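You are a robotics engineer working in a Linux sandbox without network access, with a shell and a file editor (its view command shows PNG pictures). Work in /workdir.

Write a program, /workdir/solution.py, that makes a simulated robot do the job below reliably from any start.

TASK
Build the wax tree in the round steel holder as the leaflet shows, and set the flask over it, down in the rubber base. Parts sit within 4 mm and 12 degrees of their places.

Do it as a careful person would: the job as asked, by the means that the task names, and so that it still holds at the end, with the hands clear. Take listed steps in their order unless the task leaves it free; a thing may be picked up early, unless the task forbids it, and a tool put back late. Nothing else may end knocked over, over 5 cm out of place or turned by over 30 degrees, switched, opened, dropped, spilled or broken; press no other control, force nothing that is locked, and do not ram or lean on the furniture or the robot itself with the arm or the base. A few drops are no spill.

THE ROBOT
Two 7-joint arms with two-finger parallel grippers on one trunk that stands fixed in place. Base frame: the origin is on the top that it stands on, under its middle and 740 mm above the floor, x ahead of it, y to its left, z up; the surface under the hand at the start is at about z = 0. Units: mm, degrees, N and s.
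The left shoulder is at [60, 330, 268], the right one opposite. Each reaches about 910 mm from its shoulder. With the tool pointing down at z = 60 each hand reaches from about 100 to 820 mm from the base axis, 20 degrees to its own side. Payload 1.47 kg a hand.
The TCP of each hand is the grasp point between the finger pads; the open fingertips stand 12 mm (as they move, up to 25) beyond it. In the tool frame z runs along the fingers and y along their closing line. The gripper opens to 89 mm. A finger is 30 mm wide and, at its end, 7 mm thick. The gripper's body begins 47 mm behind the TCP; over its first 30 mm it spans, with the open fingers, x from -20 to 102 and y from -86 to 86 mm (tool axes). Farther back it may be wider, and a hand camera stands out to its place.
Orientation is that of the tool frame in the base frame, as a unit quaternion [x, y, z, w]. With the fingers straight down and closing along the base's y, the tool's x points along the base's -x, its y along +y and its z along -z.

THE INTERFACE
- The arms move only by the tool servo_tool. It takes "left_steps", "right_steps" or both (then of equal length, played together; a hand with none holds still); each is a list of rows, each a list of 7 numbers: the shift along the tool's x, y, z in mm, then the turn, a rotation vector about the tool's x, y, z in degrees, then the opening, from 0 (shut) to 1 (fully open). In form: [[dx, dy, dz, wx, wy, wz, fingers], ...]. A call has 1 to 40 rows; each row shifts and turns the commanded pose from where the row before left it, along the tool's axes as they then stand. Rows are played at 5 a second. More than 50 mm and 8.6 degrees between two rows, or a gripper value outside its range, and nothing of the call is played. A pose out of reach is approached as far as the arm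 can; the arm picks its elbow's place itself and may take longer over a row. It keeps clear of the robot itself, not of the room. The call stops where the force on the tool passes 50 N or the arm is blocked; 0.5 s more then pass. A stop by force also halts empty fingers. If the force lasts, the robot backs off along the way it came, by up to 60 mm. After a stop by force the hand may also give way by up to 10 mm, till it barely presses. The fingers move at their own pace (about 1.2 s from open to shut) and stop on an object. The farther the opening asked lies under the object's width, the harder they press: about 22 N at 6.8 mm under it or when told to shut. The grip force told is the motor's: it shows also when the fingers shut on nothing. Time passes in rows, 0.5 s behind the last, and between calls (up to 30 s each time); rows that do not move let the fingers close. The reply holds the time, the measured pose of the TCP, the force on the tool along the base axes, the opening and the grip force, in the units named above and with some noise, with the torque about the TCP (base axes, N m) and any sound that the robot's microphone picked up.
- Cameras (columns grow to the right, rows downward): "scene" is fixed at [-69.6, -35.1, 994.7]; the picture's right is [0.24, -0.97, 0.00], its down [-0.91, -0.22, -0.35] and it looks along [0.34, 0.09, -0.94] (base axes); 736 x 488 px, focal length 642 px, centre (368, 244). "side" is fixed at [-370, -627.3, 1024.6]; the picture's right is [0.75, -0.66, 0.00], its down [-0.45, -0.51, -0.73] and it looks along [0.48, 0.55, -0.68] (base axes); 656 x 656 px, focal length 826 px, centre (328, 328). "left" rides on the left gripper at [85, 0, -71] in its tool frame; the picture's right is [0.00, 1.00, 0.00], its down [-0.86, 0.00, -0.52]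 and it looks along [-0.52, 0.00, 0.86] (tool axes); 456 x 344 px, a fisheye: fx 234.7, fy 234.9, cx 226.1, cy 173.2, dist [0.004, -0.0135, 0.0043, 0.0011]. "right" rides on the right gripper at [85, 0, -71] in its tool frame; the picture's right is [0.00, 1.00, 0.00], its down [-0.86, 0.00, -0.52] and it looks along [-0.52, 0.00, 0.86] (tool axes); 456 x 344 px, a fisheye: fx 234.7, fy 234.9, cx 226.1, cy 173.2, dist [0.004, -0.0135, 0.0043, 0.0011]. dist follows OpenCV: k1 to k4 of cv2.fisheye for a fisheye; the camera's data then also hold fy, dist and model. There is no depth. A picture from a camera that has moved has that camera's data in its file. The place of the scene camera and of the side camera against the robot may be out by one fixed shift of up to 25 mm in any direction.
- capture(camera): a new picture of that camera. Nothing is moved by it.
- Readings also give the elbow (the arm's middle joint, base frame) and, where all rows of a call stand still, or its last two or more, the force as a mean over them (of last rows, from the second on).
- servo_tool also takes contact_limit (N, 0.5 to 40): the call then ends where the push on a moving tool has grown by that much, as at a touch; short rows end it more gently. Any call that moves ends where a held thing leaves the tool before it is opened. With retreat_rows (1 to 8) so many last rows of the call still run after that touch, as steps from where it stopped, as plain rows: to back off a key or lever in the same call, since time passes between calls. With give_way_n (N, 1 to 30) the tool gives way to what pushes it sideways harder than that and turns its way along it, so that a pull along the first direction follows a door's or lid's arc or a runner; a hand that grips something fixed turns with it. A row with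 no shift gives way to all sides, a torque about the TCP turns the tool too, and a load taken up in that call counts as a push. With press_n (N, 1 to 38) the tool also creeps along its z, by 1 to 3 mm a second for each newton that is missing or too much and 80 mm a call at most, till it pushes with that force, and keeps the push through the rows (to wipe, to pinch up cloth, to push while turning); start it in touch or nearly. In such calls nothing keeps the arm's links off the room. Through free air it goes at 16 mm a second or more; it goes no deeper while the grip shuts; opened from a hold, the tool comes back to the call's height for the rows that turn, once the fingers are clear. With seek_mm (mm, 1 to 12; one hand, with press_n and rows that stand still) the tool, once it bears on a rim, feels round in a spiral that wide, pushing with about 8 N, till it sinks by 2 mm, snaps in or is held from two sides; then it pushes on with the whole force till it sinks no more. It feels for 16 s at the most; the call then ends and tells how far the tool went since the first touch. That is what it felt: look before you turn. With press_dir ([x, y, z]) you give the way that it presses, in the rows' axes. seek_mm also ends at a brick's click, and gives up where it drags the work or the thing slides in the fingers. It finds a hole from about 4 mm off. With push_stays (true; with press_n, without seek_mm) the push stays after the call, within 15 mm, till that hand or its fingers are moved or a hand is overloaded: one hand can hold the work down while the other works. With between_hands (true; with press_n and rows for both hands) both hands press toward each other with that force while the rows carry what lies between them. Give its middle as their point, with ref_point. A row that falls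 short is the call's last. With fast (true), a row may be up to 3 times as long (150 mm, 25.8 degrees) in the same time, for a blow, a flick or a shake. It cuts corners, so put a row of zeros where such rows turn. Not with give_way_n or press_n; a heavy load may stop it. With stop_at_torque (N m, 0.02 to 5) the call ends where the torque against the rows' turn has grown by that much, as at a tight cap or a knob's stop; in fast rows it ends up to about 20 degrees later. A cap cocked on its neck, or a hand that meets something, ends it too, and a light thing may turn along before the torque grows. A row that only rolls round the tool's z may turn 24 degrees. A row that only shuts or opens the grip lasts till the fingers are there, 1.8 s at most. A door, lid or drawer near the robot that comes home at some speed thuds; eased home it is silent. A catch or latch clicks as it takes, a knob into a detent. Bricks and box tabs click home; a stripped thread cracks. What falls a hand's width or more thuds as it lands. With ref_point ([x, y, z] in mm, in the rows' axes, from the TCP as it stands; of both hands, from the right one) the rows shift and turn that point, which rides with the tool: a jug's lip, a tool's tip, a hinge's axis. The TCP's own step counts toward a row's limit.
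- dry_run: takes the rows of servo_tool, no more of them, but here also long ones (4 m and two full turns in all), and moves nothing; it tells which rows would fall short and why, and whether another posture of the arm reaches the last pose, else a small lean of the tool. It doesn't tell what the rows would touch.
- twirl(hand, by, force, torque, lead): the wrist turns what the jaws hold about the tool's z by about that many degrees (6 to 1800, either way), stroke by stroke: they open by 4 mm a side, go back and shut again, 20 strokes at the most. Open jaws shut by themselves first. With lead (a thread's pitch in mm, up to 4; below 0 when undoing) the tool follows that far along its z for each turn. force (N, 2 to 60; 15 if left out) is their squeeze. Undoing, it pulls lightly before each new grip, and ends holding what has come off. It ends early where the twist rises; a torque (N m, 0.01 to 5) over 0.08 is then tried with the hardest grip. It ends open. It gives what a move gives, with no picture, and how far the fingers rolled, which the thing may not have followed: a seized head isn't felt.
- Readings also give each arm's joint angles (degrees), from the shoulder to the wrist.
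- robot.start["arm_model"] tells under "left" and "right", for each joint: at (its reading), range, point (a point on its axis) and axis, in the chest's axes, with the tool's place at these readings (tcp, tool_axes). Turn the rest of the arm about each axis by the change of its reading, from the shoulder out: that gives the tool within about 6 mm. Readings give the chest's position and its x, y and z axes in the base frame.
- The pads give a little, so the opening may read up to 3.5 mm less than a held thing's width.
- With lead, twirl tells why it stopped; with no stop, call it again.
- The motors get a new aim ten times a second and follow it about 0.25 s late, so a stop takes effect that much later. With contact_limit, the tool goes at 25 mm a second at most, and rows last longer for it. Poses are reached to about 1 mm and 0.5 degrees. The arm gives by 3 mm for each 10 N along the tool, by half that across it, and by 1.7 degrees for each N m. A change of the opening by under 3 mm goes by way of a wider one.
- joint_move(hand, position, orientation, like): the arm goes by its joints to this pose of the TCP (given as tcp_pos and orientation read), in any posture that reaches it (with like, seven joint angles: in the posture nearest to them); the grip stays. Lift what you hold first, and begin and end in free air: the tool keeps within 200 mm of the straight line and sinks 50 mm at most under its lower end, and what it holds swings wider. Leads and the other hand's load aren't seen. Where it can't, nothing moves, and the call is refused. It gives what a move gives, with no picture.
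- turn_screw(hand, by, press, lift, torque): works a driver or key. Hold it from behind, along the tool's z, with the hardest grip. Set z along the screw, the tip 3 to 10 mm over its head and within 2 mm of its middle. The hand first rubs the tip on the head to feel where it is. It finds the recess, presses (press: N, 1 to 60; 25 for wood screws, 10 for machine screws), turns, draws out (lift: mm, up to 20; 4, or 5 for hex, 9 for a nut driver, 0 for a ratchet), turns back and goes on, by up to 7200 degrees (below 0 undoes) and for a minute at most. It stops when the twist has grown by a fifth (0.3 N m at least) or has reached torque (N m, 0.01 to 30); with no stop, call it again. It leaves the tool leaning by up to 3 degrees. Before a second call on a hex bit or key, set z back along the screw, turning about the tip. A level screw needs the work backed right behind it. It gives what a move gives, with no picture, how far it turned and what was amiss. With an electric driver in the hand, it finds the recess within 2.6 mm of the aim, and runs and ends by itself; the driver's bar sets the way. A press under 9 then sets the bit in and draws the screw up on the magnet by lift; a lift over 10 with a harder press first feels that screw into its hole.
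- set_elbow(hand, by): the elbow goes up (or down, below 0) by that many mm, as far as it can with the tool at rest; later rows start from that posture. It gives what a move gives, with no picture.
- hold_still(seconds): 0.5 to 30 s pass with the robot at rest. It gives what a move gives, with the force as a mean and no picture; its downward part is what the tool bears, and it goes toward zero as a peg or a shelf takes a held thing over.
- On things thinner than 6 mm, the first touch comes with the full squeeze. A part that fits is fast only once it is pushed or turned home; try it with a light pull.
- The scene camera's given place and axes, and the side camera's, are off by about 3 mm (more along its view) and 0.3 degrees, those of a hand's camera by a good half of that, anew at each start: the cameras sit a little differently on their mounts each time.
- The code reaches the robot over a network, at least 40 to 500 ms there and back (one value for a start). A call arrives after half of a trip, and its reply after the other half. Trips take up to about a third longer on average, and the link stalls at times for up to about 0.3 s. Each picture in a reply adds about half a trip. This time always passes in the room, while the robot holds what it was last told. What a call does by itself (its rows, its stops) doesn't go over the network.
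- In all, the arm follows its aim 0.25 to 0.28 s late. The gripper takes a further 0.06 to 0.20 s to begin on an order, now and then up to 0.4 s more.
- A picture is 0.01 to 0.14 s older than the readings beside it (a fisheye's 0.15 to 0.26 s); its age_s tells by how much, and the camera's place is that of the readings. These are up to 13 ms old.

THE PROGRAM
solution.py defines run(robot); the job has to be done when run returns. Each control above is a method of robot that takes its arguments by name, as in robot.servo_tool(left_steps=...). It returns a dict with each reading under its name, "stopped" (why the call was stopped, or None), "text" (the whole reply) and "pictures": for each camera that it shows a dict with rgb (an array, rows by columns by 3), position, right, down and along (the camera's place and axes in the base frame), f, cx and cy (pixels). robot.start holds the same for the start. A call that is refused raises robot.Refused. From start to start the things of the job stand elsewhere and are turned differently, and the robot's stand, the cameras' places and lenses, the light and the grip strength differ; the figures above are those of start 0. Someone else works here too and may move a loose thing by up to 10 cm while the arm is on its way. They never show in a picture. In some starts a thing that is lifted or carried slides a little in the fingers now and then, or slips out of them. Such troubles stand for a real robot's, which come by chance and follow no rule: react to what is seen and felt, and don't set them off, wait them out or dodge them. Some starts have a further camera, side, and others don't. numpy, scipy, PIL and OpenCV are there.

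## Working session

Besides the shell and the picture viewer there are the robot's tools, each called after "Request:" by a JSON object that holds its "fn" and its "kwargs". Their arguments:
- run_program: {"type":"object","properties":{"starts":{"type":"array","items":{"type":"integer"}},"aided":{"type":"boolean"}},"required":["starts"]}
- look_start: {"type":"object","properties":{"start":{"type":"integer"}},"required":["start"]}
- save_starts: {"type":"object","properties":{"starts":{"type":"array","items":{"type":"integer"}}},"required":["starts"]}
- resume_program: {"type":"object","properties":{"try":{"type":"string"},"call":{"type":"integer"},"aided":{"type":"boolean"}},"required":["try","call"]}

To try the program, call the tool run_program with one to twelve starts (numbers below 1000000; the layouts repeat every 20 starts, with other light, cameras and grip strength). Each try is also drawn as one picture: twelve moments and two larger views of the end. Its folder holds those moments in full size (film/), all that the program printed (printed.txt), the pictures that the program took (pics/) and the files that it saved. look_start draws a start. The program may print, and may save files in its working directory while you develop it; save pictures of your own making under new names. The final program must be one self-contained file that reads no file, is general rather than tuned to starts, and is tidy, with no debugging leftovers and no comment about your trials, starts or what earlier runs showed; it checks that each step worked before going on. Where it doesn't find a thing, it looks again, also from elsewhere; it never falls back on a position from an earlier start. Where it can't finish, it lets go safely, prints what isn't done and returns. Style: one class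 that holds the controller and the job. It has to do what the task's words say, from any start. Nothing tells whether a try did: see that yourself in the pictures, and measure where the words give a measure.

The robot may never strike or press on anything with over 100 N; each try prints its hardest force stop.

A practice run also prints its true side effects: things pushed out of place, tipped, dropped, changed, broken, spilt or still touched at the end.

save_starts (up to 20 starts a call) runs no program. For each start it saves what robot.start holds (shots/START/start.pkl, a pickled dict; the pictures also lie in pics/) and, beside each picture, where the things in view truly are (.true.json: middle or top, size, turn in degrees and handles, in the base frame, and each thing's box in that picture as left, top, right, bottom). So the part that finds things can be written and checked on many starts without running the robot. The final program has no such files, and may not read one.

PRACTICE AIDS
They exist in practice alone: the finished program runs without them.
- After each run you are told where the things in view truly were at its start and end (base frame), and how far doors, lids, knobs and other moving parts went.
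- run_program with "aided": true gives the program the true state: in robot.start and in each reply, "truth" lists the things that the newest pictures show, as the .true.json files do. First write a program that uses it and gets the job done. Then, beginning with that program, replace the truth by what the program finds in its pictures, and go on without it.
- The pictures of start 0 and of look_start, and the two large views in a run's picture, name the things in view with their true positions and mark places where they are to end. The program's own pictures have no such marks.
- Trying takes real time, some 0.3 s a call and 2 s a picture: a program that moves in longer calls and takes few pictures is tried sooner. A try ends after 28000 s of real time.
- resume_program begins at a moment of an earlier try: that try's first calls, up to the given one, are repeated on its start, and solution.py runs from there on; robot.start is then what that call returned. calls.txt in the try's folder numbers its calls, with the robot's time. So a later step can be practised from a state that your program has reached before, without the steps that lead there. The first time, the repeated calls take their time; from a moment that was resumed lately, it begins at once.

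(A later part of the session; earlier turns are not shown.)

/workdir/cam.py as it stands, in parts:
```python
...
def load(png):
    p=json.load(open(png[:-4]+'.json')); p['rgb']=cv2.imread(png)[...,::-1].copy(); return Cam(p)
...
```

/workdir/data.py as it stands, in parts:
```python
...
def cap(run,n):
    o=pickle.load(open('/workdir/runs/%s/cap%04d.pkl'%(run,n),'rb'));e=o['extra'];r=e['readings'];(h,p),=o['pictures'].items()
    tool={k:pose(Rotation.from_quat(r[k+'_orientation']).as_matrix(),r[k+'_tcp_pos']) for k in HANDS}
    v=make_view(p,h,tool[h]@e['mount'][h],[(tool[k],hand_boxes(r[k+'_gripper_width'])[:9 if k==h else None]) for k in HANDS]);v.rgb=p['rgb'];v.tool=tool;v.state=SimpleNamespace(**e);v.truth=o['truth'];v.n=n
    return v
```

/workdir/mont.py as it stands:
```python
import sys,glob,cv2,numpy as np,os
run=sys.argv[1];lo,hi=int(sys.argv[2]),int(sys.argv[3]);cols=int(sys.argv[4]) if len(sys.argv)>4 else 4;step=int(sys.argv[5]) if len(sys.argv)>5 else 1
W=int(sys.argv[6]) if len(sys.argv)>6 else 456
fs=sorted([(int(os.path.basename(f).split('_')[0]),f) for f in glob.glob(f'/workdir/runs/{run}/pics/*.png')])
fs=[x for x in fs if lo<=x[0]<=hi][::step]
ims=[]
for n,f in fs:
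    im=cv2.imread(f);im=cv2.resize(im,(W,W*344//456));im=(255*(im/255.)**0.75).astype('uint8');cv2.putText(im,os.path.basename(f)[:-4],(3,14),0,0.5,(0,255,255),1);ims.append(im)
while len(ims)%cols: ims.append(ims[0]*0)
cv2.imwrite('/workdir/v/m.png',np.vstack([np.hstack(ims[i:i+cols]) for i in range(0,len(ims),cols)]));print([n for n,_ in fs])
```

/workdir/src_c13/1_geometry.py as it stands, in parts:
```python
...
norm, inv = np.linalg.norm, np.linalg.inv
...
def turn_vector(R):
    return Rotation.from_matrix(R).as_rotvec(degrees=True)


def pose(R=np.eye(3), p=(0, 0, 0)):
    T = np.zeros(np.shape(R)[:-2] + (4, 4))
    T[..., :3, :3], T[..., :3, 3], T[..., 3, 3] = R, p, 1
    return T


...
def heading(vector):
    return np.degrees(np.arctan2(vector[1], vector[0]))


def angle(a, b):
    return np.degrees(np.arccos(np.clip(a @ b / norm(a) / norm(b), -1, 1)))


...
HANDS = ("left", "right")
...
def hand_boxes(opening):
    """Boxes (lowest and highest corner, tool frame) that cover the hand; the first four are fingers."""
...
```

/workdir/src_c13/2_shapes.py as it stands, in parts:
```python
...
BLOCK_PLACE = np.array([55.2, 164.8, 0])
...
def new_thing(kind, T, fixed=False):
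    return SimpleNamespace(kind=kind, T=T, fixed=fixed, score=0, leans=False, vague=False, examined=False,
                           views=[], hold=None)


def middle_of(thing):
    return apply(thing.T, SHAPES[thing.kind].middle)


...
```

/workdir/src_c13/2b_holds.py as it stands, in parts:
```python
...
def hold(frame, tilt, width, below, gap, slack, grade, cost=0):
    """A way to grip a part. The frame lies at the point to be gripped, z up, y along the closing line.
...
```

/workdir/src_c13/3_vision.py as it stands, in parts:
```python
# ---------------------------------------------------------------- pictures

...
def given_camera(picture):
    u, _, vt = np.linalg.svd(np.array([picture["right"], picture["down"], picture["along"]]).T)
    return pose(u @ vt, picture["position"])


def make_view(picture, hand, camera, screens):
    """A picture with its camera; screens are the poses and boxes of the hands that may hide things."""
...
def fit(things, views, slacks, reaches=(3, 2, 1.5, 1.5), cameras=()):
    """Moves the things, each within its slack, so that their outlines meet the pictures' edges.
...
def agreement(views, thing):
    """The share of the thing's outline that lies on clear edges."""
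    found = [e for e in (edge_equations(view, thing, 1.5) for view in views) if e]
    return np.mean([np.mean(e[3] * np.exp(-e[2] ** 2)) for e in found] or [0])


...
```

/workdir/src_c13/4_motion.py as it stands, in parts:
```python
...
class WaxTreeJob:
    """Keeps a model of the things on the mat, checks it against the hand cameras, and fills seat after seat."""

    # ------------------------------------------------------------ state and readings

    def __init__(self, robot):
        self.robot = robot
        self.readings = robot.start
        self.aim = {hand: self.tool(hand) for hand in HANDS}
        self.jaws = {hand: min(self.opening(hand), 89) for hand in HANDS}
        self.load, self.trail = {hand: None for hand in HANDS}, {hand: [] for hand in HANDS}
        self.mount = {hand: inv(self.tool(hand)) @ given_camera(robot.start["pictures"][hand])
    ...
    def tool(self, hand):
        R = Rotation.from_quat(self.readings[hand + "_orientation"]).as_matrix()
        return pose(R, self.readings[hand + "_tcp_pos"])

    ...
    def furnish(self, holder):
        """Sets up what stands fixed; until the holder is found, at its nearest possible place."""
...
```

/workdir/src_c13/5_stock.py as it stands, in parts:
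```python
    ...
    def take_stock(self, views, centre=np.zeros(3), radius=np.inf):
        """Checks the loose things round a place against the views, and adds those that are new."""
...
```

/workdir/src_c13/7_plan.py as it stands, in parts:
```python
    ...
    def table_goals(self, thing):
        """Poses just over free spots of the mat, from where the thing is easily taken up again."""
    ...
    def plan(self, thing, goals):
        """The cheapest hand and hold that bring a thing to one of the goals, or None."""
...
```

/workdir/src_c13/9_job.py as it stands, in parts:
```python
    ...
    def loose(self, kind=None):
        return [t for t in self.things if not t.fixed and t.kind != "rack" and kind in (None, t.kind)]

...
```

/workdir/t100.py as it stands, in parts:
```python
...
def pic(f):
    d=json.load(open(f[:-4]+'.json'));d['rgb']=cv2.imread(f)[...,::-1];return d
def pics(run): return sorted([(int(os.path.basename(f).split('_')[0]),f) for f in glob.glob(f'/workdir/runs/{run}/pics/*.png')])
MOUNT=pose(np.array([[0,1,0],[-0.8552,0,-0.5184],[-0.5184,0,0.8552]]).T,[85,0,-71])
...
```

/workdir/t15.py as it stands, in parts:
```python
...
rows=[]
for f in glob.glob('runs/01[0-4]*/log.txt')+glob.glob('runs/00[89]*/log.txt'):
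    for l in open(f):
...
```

View /workdir/v/m.png

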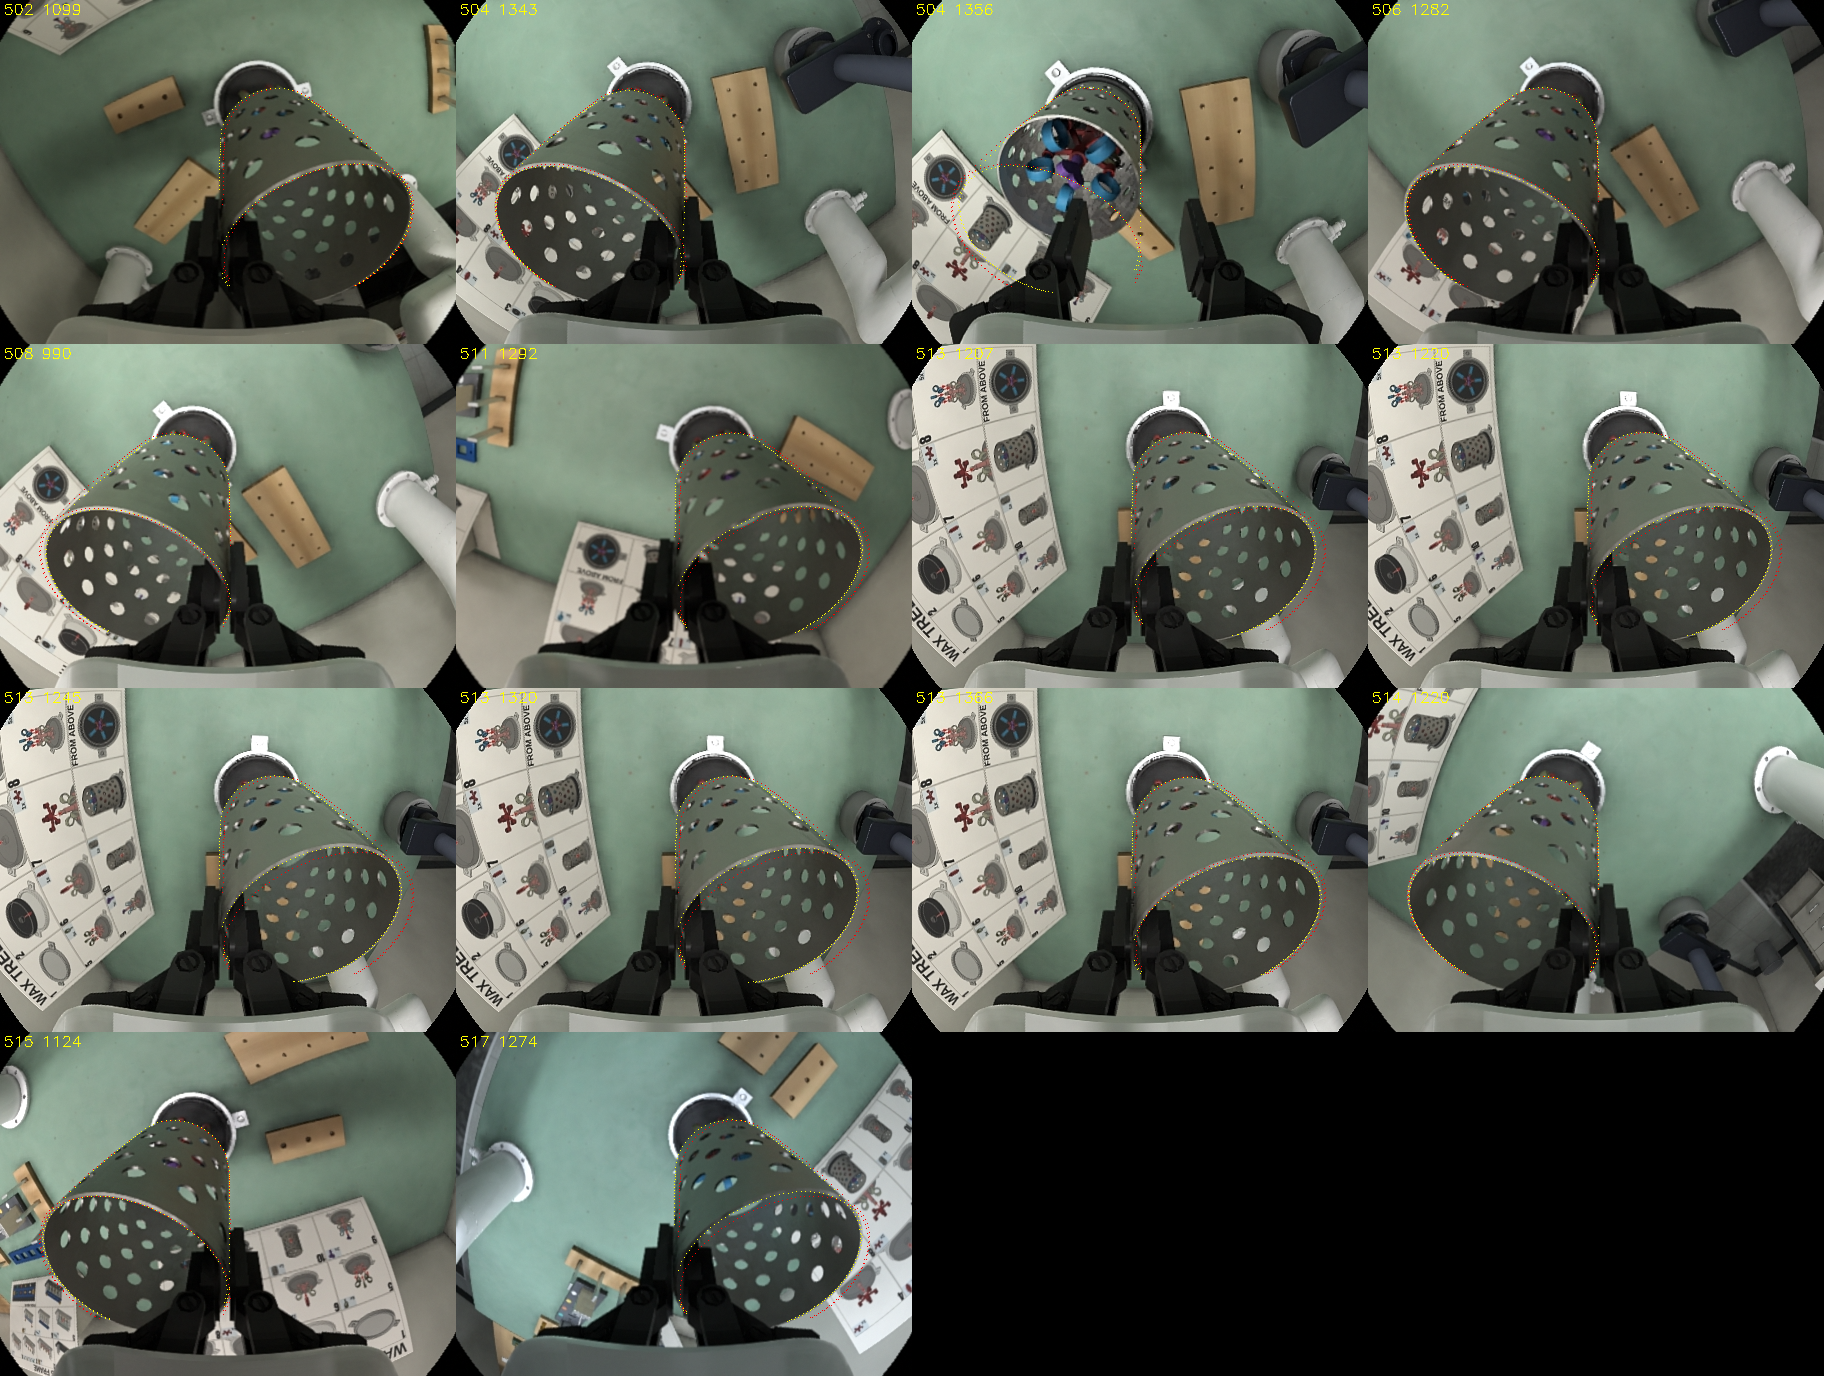

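```bash
cd /workdir; cat > t101.py <<'E'
from t100 import *
import pickle,re
for r in sorted(glob.glob('/workdir/runs/03[0-8]_*')):
    if not os.path.exists(r+'/log.txt'): continue
    L=open(r+'/log.txt').read().split('\n')
    for i,l in enumerate(L):
        m=re.match(r' INSERT #(\d+) flask (\w+)',l)
        if not m: continue
        n,h=int(m[1])+2,m[2]
        try: c=pickle.load(open(r+'/cap%04d.pkl'%n,'rb'))
        except Exception as e: print(r,n,'no cap');continue
        st=c['extra'];load=st['load'][h];rd=st['readings']
        tool=pose(Rotation.from_quat(rd[h+'_orientation']).as_matrix(),rd[h+'_tcp_pos'])
        v=make_view(c['pictures'][h],h,st['mount'][h],[(pose(),hand_boxes(4)[:9])])
        t=new_thing('flask',load.T);fit([t],[v],[[3,1,3,3,6,0.01]],(12,9,6,4,3,2,1.5))
        nxt=[];seeks=0
        for k in L[i+1:]:
            if k.startswith(' SEEK'): seeks+=1
            if k.startswith((' LETGO','SETBACK')): nxt=k[k.find('off'):] if 'off' in k else k;break
        print(r[-12:],h[0],'ag %.2f'%agreement([v],t),'side %+d'%np.sign(load.T[1,3]),'dfoot tool',(t.T-load.T)[:3,3],'rot',turn_vector(t.T[:3,:3]@load.T[:3,:3].T),'| -dfoot base',-tool[:3,:3]@(t.T-load.T)[:3,3],nxt,'seeks',seeks)
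E
python t101.py
```

```text
030_start200 l ag 0.66 side +1 dfoot tool [-1.3 -1.   1.6] rot [0.1 0.  0. ] | -dfoot base [0.  1.6 1.6] off [1.  0.5 5.8] seeks 2
030_start203 l ag 0.75 side -1 dfoot tool [0.8 1.7 1.5] rot [-0.8  0.6 -0. ] | -dfoot base [ 1.9 -0.3  1.5] off [ 1.1 -0.3  0.6] seeks 0
030_start208 l ag 0.76 side -1 dfoot tool [0.1 1.2 1.8] rot [-0.7  0.1 -0. ] | -dfoot base [ 1.  -0.7  1.8] off [0.  0.2 0.8] seeks 0
030_start209 l ag 0.73 side +1 dfoot tool [-0.4 -2.   1.3] rot [0.8 0.1 0. ] | -dfoot base [-1.   1.8  1.3] off [-0.2  0.4  0.3] seeks 1
030_start210 l ag 0.77 side +1 dfoot tool [-0.1 -1.7  1.1] rot [0.8 0.3 0. ] | -dfoot base [-1.7 -0.1  1.1] off [-0.2 -2.9  0.6] seeks 1
030_start214 l ag 0.78 side -1 dfoot tool [0.4 1.3 6.2] rot [-0.8  0.5 -0. ] | -dfoot base [-0.  -1.4  6.2] off [ 1.2 -3.1  4. ] seeks 1
035_start302 l ag 0.79 side +1 dfoot tool [ 0.5 -1.6  0.6] rot [ 0.7 -0.1  0. ] | -dfoot base [-1.  -1.4  0.6] off [ 0.1 -2.8 -0.1] seeks 1
035_start303 l ag 0.69 side +1 dfoot tool [ 0.8 -1.4  0.8] rot [ 0.7 -0.1  0. ] | -dfoot base [-1.2 -1.1  0.8] off [-0.1  0.9  0.6] seeks 1
035_start304 l ag 0.76 side -1 dfoot tool [0.8 1.1 1.8] rot [-0.7  0.6 -0. ] | -dfoot base [0.4 1.3 1.8] off [0.1 0.1 0.4] seeks 1
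035_start306 l ag 0.74 side +1 dfoot tool [-0.1 -1.7  1.4] rot [0.8 0.1 0. ] | -dfoot base [-0.6  1.6  1.4] off [-2.3 -1.   0.3] seeks 1
035_start311 l ag 0.73 side +1 dfoot tool [-0.2 -1.3  1.1] rot [0.8 0.5 0. ] | -dfoot base [-1.3 -0.2  1.1] off [ 0.4 -0.3  0.2] seeks 1
035_start313 l ag 0.71 side +1 dfoot tool [ 0.1 -1.2  1.3] rot [0.8 0.3 0. ] | -dfoot base [-1.2  0.1  1.3] off [ 0.2 -0.2  0.3] seeks 0
035_start315 l ag 0.78 side -1 dfoot tool [-0.3  1.6  1.6] rot [-0.6  0.3 -0. ] | -dfoot base [ 1.1 -1.2  1.5] off [0.7 1.1 0.9] seeks 0
035_start317 l ag 0.69 side -1 dfoot tool [-0.3  1.   1.3] rot [0.1 0.  0. ] | -dfoot base [ 0.6 -0.8  1.3] off [-0.1 -0.7  0.3] seeks 0
037_start403 l ag 0.64 side +1 dfoot tool [ 0.  -1.5  1.4] rot [0.4 0.5 0. ] | -dfoot base [1.2 0.9 1.4] off [-0.5 -0.2 -0. ] seeks 1
037_start404 l ag 0.70 side -1 dfoot tool [-0.2  0.9  1.8] rot [-0.3 -0.  -0. ] | -dfoot base [-0.1  1.   1.8] off [ 0.4 -1.1  0.1] seeks 1
037_start414 l ag 0.76 side -1 dfoot tool [0.6 1.1 2. ] rot [-0.7  0.6 -0. ] | -dfoot base [0.6 1.1 2. ] off [0.7 0.  0.2] seeks 0
037_start417 l ag 0.76 side -1 dfoot tool [-0.   1.5  1.9] rot [-0.8  0.2 -0. ] | -dfoot base [ 1.2 -0.9  1.9] off [ 0.1 -0.1  0.9] seeks 0
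```

```bash
cd /workdir; python mont.py 040_start510 1205 1530 7 1 285
```

```text
[1205, 1221, 1227, 1237, 1238, 1241, 1242, 1250, 1259, 1263, 1283, 1286, 1296, 1297, 1300, 1301, 1309, 1317, 1318, 1321, 1322, 1333, 1343, 1357, 1376, 1385, 1400, 1404, 1408, 1412, 1428, 1435, 1441, 1445, 1458, 1462, 1465, 1469, 1485, 1490, 1499, 1512, 1515, 1519, 1522, 1525, 1528]
```

View /workdir/v/m.png

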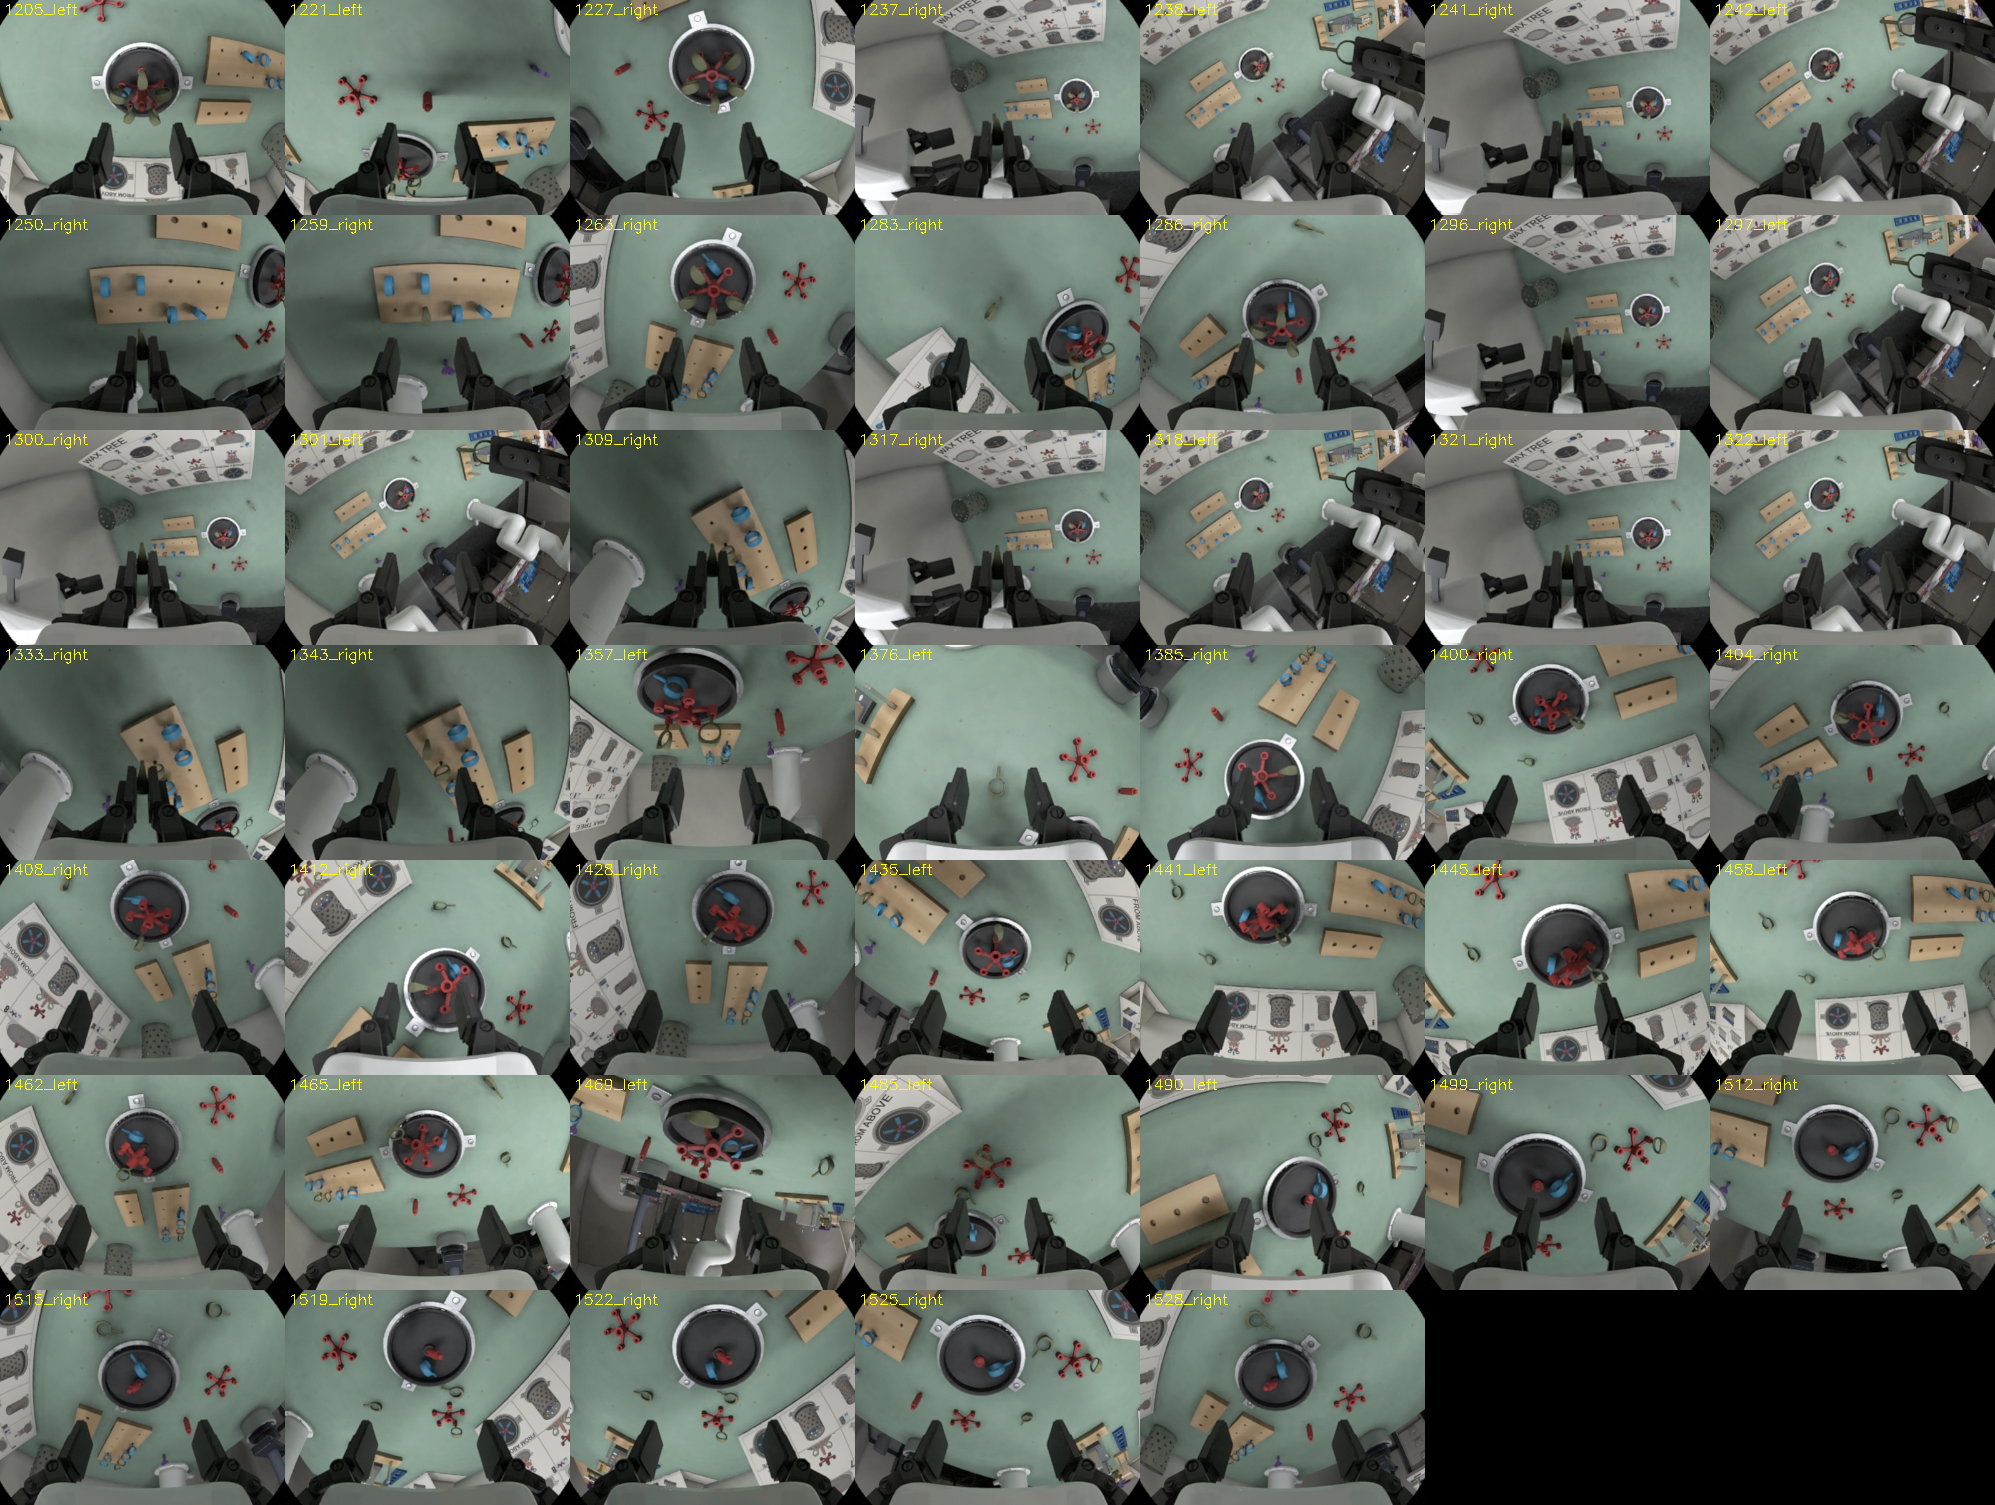

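```bash
cd /workdir; python - <<'E'
import glob,os
caps=[l.split() for l in open('runs/040_start510/calls.txt') if 'capture' in l]
fs=sorted(int(os.path.basename(f).split('_')[0]) for f in glob.glob('runs/040_start510/pics/*.png'))
fs=[n for n in fs if n>0]
m={n:int(c[0]) for n,c in zip(fs,caps)};inv={v:k for k,v in m.items()}
L=open('runs/040_start510/calls.txt').read().split('\n')
for a,b in ((1047,1060),(1385,1428),(1485,1530)):
    print(' | '.join(l.replace('servo_tool','S').replace('joint_move','J').replace(' s ',' ')+(' PIC%d'%inv[int(l.split()[0])] if int(l.split()[0]) in inv else '') for l in L if l and m[a]<=int(l.split()[0])<=m[b]));print()
E
cat job.py; sed -n 300,360p src/3_vision.py; python mont.py 040_start510 1490 1528 4 1 456
```

```text
972 1465.9 capture PIC1047 | 973 1466.3 capture PIC1048 | 974 1467.6 J | 975 1469.0 hold_still | 976 1469.3 capture PIC1051 | 977 1469.7 capture PIC1052 | 978 1471.9 J | 979 1473.0 J | 980 1474.2 hold_still | 981 1476.1 S | 982 1478.3 J | 983 1480.7 S | 984 1481.9 hold_still | 985 1482.3 capture PIC1060

1299 2019.4 capture PIC1385 | 1300 2019.8 dry_run | 1301 2021.2 S | 1302 2023.4 S | 1303 2024.3 S | 1304 2026.5 S | 1305 2027.7 S | 1306 2029.7 S | 1307 2031.0 S | 1308 2032.3 hold_still | 1309 2034.2 J | 1310 2035.7 J | 1311 2037.2 J | 1312 2039.0 S | 1313 2040.3 hold_still | 1314 2040.6 capture PIC1400 | 1315 2043.2 J | 1316 2045.8 J | 1317 2047.1 hold_still | 1318 2047.3 capture PIC1404 | 1319 2049.4 J | 1320 2051.3 J | 1321 2052.6 hold_still | 1322 2052.9 capture PIC1408 | 1323 2062.5 S | 1324 2064.3 J | 1325 2065.6 hold_still | 1326 2065.8 capture PIC1412 | 1327 2066.4 dry_run | 1328 2068.0 S | 1329 2070.1 S | 1330 2071.2 S | 1331 2072.2 S | 1332 2075.1 S | 1333 2076.5 S | 1334 2077.9 S | 1335 2080.6 S | 1336 2082.2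 S | 1337 2083.5 hold_still | 1338 2085.9 J | 1339 2087.7 S | 1340 2089.0 hold_still | 1341 2089.3 capture PIC1428

import glob,pickle,sys,time as _t
exec(open('/workdir/data.py').read())
exec(''.join(open(f).read() for f in sorted(glob.glob('/workdir/src/[4-9]_*.py'))))
def job(st):
    if isinstance(st,str): st=pickle.load(open(st,'rb'))
    if not isinstance(st,dict): st=vars(st)
    j=WaxTreeJob.__new__(WaxTreeJob);j.lost={};j.awkward=[];j.leaflet=183;j.vain_searches=0;j.shaken=False;vars(j).update(st);[(vars(t).setdefault("hold",None),vars(t).setdefault("vague",False),vars(t).setdefault("examined",False)) for t in j.things];j.random=np.random.default_rng(0);j.trail={h:[] for h in HANDS};j.furnish(j.holder);return j
def likeness(view, kind, T, search=1):
    """How well a thing's area and its colour in the picture agree, and the pose where they do best."""
    model = SHAPES[kind]
    mask, corner, _ = silhouette(model, project(view, apply(T, model.points)), 4)
    area = cv2.resize(mask.astype(np.float32), None, fx=0.25, fy=0.25, interpolation=cv2.INTER_AREA)
    around = cv2.dilate((area > 0.2).astype(np.float32), np.ones((3, 3)), iterations=3)
    area = cv2.GaussianBlur(area, (0, 0), 0.8)
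    size = np.array(area.shape[::-1]) + 2 * search
    window = cv2.warpAffine(colour_map(view, model.colour), np.c_[np.eye(2), search - corner], size)
    both = cv2.matchTemplate(window, area, cv2.TM_CCORR)
    score = 2 * both / (cv2.matchTemplate(window ** 2, around, cv2.TM_CCORR) + (area ** 2).sum())
    _, best, _, at = cv2.minMaxLoc(score)
    middle = apply(T, model.middle)
    return best, shifted(T, at_height(view, project(view, middle) + at - search, middle[2]) - middle)


def score_of(views, kind, T):
    return np.mean([likeness(view, kind, T)[0] for view in views[:3]])


def likely_poses(kind, place, views, count=8):
    """The poses near a place, out of all attitudes, that look most like a part in several views."""
    model, trials = SHAPES[kind], []
    for lean in np.arange(0, 181, 22.5):
        yaws = np.linspace(0, 360, int(16 * np.sin(np.radians(lean))) + 1, endpoint=False)
        for yaw, spin in itertools.product(yaws, np.arange(0, model.period or 1, 30)):
            T = pose(rz(yaw) @ rx(lean) @ rz(spin), place) @ pose(p=-model.middle)
            scores, poses = zip(*(likeness(view, kind, T, 18) for view in views))
            eyes = np.array([view.camera[:3, 3] for view in views])
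            lines = np.array([apply(found, model.middle) for found in poses]) - eyes
            across = np.eye(3) - np.einsum("ni,nj,n->nij", lines, lines, norm(lines, axis=1) ** -2)
            point = np.linalg.solve(across.sum(0), np.einsum("nij,nj->i", across, eyes))
            miss = norm(np.einsum("nij,nj->ni", across, point - eyes), axis=1).mean()
            trials.append((np.mean(scores) - 0.02 * miss, shifted(T, point - place)))
    return [T for _, T in sorted(trials, key=lambda trial: -trial[0])[:count]]


def dark_spot(view, place, reach):
    """The middle of the small hole near a place on a level face, or None."""
    steps = np.arange(-reach - 6, reach + 6.1, 0.25)
    grid = place + np.stack(np.meshgrid(steps, steps, [0]), -1)[:, :, 0]
    image = np.log(sample(view.colour[..., 0], project(view, grid), cv2.INTER_CUBIC).clip(0) + 0.1)
    depth = (cv2.GaussianBlur(image, (0, 0), 14) - cv2.GaussianBlur(image, (0, 0), 6))[24:-24, 24:-24]
    _, best, _, (column, row) = cv2.minMaxLoc(depth)
    spot, smooth = grid[row + 24, column + 24], cv2.GaussianBlur(image, (0, 0), 3)
    round_about = sample(smooth, circle(20, 0, n=12)[None, :, :2] + [column + 24, row + 24])
    alone = np.sort(round_about[0])[1] > smooth[row + 24, column + 24] + 0.15
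    return spot if best > 0.1 and alone and abs(spot - place).max() < reach else None


def covered(view, things, margin=0):
    """The pixels on which the things appear."""
    mask = np.zeros(view.colour.shape[:2], np.uint8)
    for thing in things:
        model = SHAPES[thing.kind]
        pixels = np.round(project(view, apply(thing.T, model.points))).astype(np.int32)
        for hull in model.hulls:
            cv2.fillConvexPoly(mask, cv2.convexHull(pixels[hull]), 1)
    return cv2.dilate(mask, np.ones((2 * margin + 1,) * 2)) > 0


[1490, 1499, 1512, 1515, 1519, 1522, 1525, 1528]Traceback (most recent call last):
  File "<stdin>", line 8, in <module>
  File "<stdin>", line 8, in <genexpr>
KeyError: 1530
```

View /workdir/v/m.png

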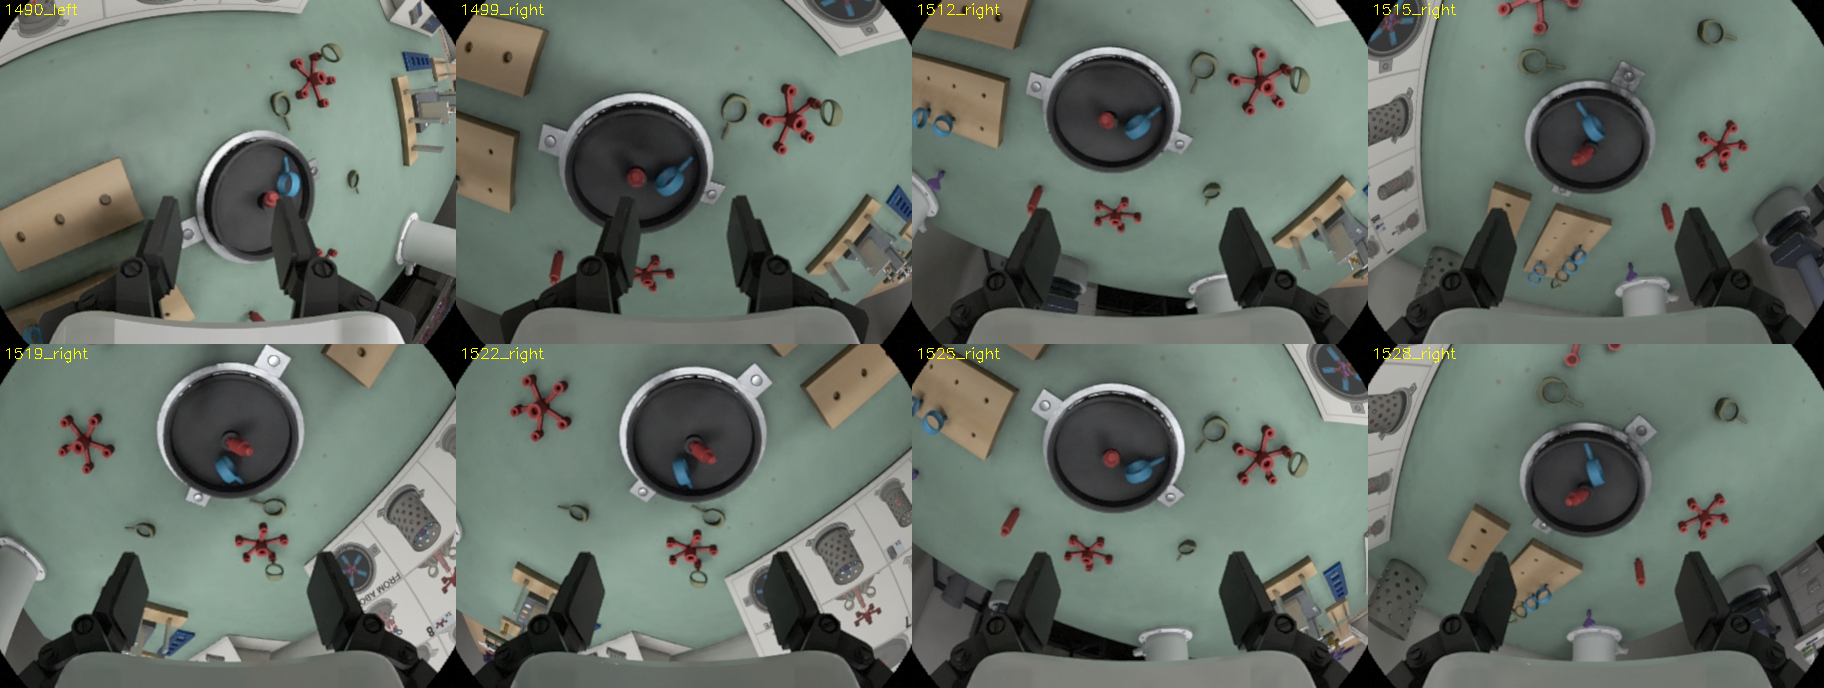

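```bash
cd /workdir; cat > t102.py <<'E'
from t100 import *
import pickle,time
def J(holder,byaw=0):
    j=WaxTreeJob.__new__(WaxTreeJob)
    st=pickle.load(open(sorted(glob.glob('/workdir/runs/037_start404/state*.pkl'))[-1],'rb'));vars(j).update(st)
    j.holder=np.array(holder,float);j.vain_searches=0;j.shaken=False;j.random=np.random.default_rng(0);j.failed=[];j.holes=[];j.awkward=[]
    h=new_thing('holder',pose(p=holder),True);b=new_thing('base',pose(p=j.holder+4*Z),True)
    j.things=[h,b,new_thing('block',pose(p=j.holder+BLOCK_PLACE),True)];j.tree={'holder':h,'rubber base':b};j.lost={};j.furnish(j.holder);return j
def V(run,ns,op=89):
    d=dict(pics(run));out=[]
    for n in ns:
        p=pic(d[n]);c=given_camera(p);out.append(make_view(p,d[n].split('_')[-1][:-4],c,[(c@inv(MOUNT),hand_boxes(op)[:9])]))
    return out
def D(t): return '%s%s y%.0f t%.0f ny%.2f s%.2f%s%s'%(t.kind,middle_of(t).round(1),heading(t.T[:,0]),angle(t.T[:3,2],Z),t.T[2,1],t.score,'L'*t.leans,'V'*t.vague)
if __name__=='__main__':
  R='040_start510'
  for ns in ((1060,1064,1067),(1071,1077,1084),(1400,1404,1408),(1458,1462,1465),(1512,1515,1519),(1522,1525,1528),(1612,1619,1629),(1721,1731,1738)):
    j=J((336,30,0));j.lost={'band':j.holder,'short trunk':j.holder};v=V(R,ns);t0=time.time()
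    fit([j.tree['holder']],v,[[.01]*6],(6,4,3,2),HANDS)
    j.take_stock(v,j.holder,45)
    print(ns,'%.1fs'%(time.time()-t0),[D(t)+' ag%.2f'%agreement(v,t) for t in j.loose() if t.kind!='signet'])
    for t in j.loose('band'):
        m=j.plan(t,j.table_goals(t));print('    plan',m and (m.hand,m.hold.cost,m.hold.width,round(m.cost)))
E
python t102.py
```

```text
Traceback (most recent call last):
  File "/workdir/t102.py", line 21, in <module>
    print(ns,'%.1fs'%(time.time()-t0),[D(t)+' ag%.2f'%agreement(v,t) for t in j.loose() if t.kind!='signet'])
                                       ~^^^
  File "/workdir/t102.py", line 14, in D
    def D(t): return '%s%s y%.0f t%.0f ny%.2f s%.2f%s%s'%(t.kind,middle_of(t).round(1),heading(t.T[:,0]),angle(t.T[:3,2],Z),t.T[2,1],t.score,'L'*t.leans,'V'*t.vague)
                                                                                                                                                         ~~~^~~~~~~~
TypeError: can't multiply sequence by non-int of type 'numpy.bool'
```

```bash
cd /workdir; sed -i "s/'V'\*t.vague/'V'*bool(t.vague)/" t102.py; python t102.py
```

```text
(1060, 1064, 1067) 6.6s ['short trunk[328.6  57.1  82. ] y-3 t5 ny-0.03 s0.80L ag0.43', 'long trunk[320.5  58.4  31.5] y-2 t0 ny-0.00 s0.57 ag0.17', 'band[361.1  46.7 110.3] y37 t2 ny-0.04 s0.92L ag0.65']
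    plan ('right', 30, 23.2, 188)
(1071, 1077, 1084) 4.6s ['short trunk[354.1  55.9  22.5] y1 t0 ny-0.00 s0.61 ag0.13', 'band[347.7   8.1  13.4] y-132 t90 ny1.00 s0.62 ag0.19']
    plan ('right', 40, 23.2, 177)
(1400, 1404, 1408) 4.3s ['long trunk[340.7  39.4  31.5] y1 t0 ny0.00 s0.74 ag0.19', 'band[344.    5.3  19.3] y-33 t72 ny0.02 s0.76L ag0.57']
    plan None
(1458, 1462, 1465) 2.5s ['long trunk[356.4  41.   31.5] y-0 t0 ny0.00 s0.76 ag0.20', 'band[344.8   6.1  20. ] y-26 t68 ny-0.02 s0.83L ag0.67']
    plan None
(1512, 1515, 1519) 2.4s ['short trunk[338.4  32.3  22.5] y1 t0 ny-0.00 s0.84 ag0.34', 'band[344.9   5.7  20. ] y-28 t68 ny0.00 s0.85L ag0.64']
    plan None
(1522, 1525, 1528) 2.3s ['short trunk[342.1  31.4  24. ] y100 t49 ny0.75 s0.90L ag0.40', 'band[345.    5.5  19.9] y-30 t67 ny0.02 s0.85L ag0.69']
    plan None
(1612, 1619, 1629) 2.4s ['short trunk[353.6  24.5  14.9] y159 t90 ny1.00 s0.92 ag0.39', 'band[343.1   6.8  20.3] y-13 t69 ny-0.02 s0.85L ag0.61']
    plan None
(1721, 1731, 1738) 2.7s ['short trunk[353.3  25.6  14.9] y159 t90 ny1.00 s0.94 ag0.44', 'band[343.4   7.2  19.3] y-23 t68 ny0.05 s0.89L ag0.57']
    plan None
```

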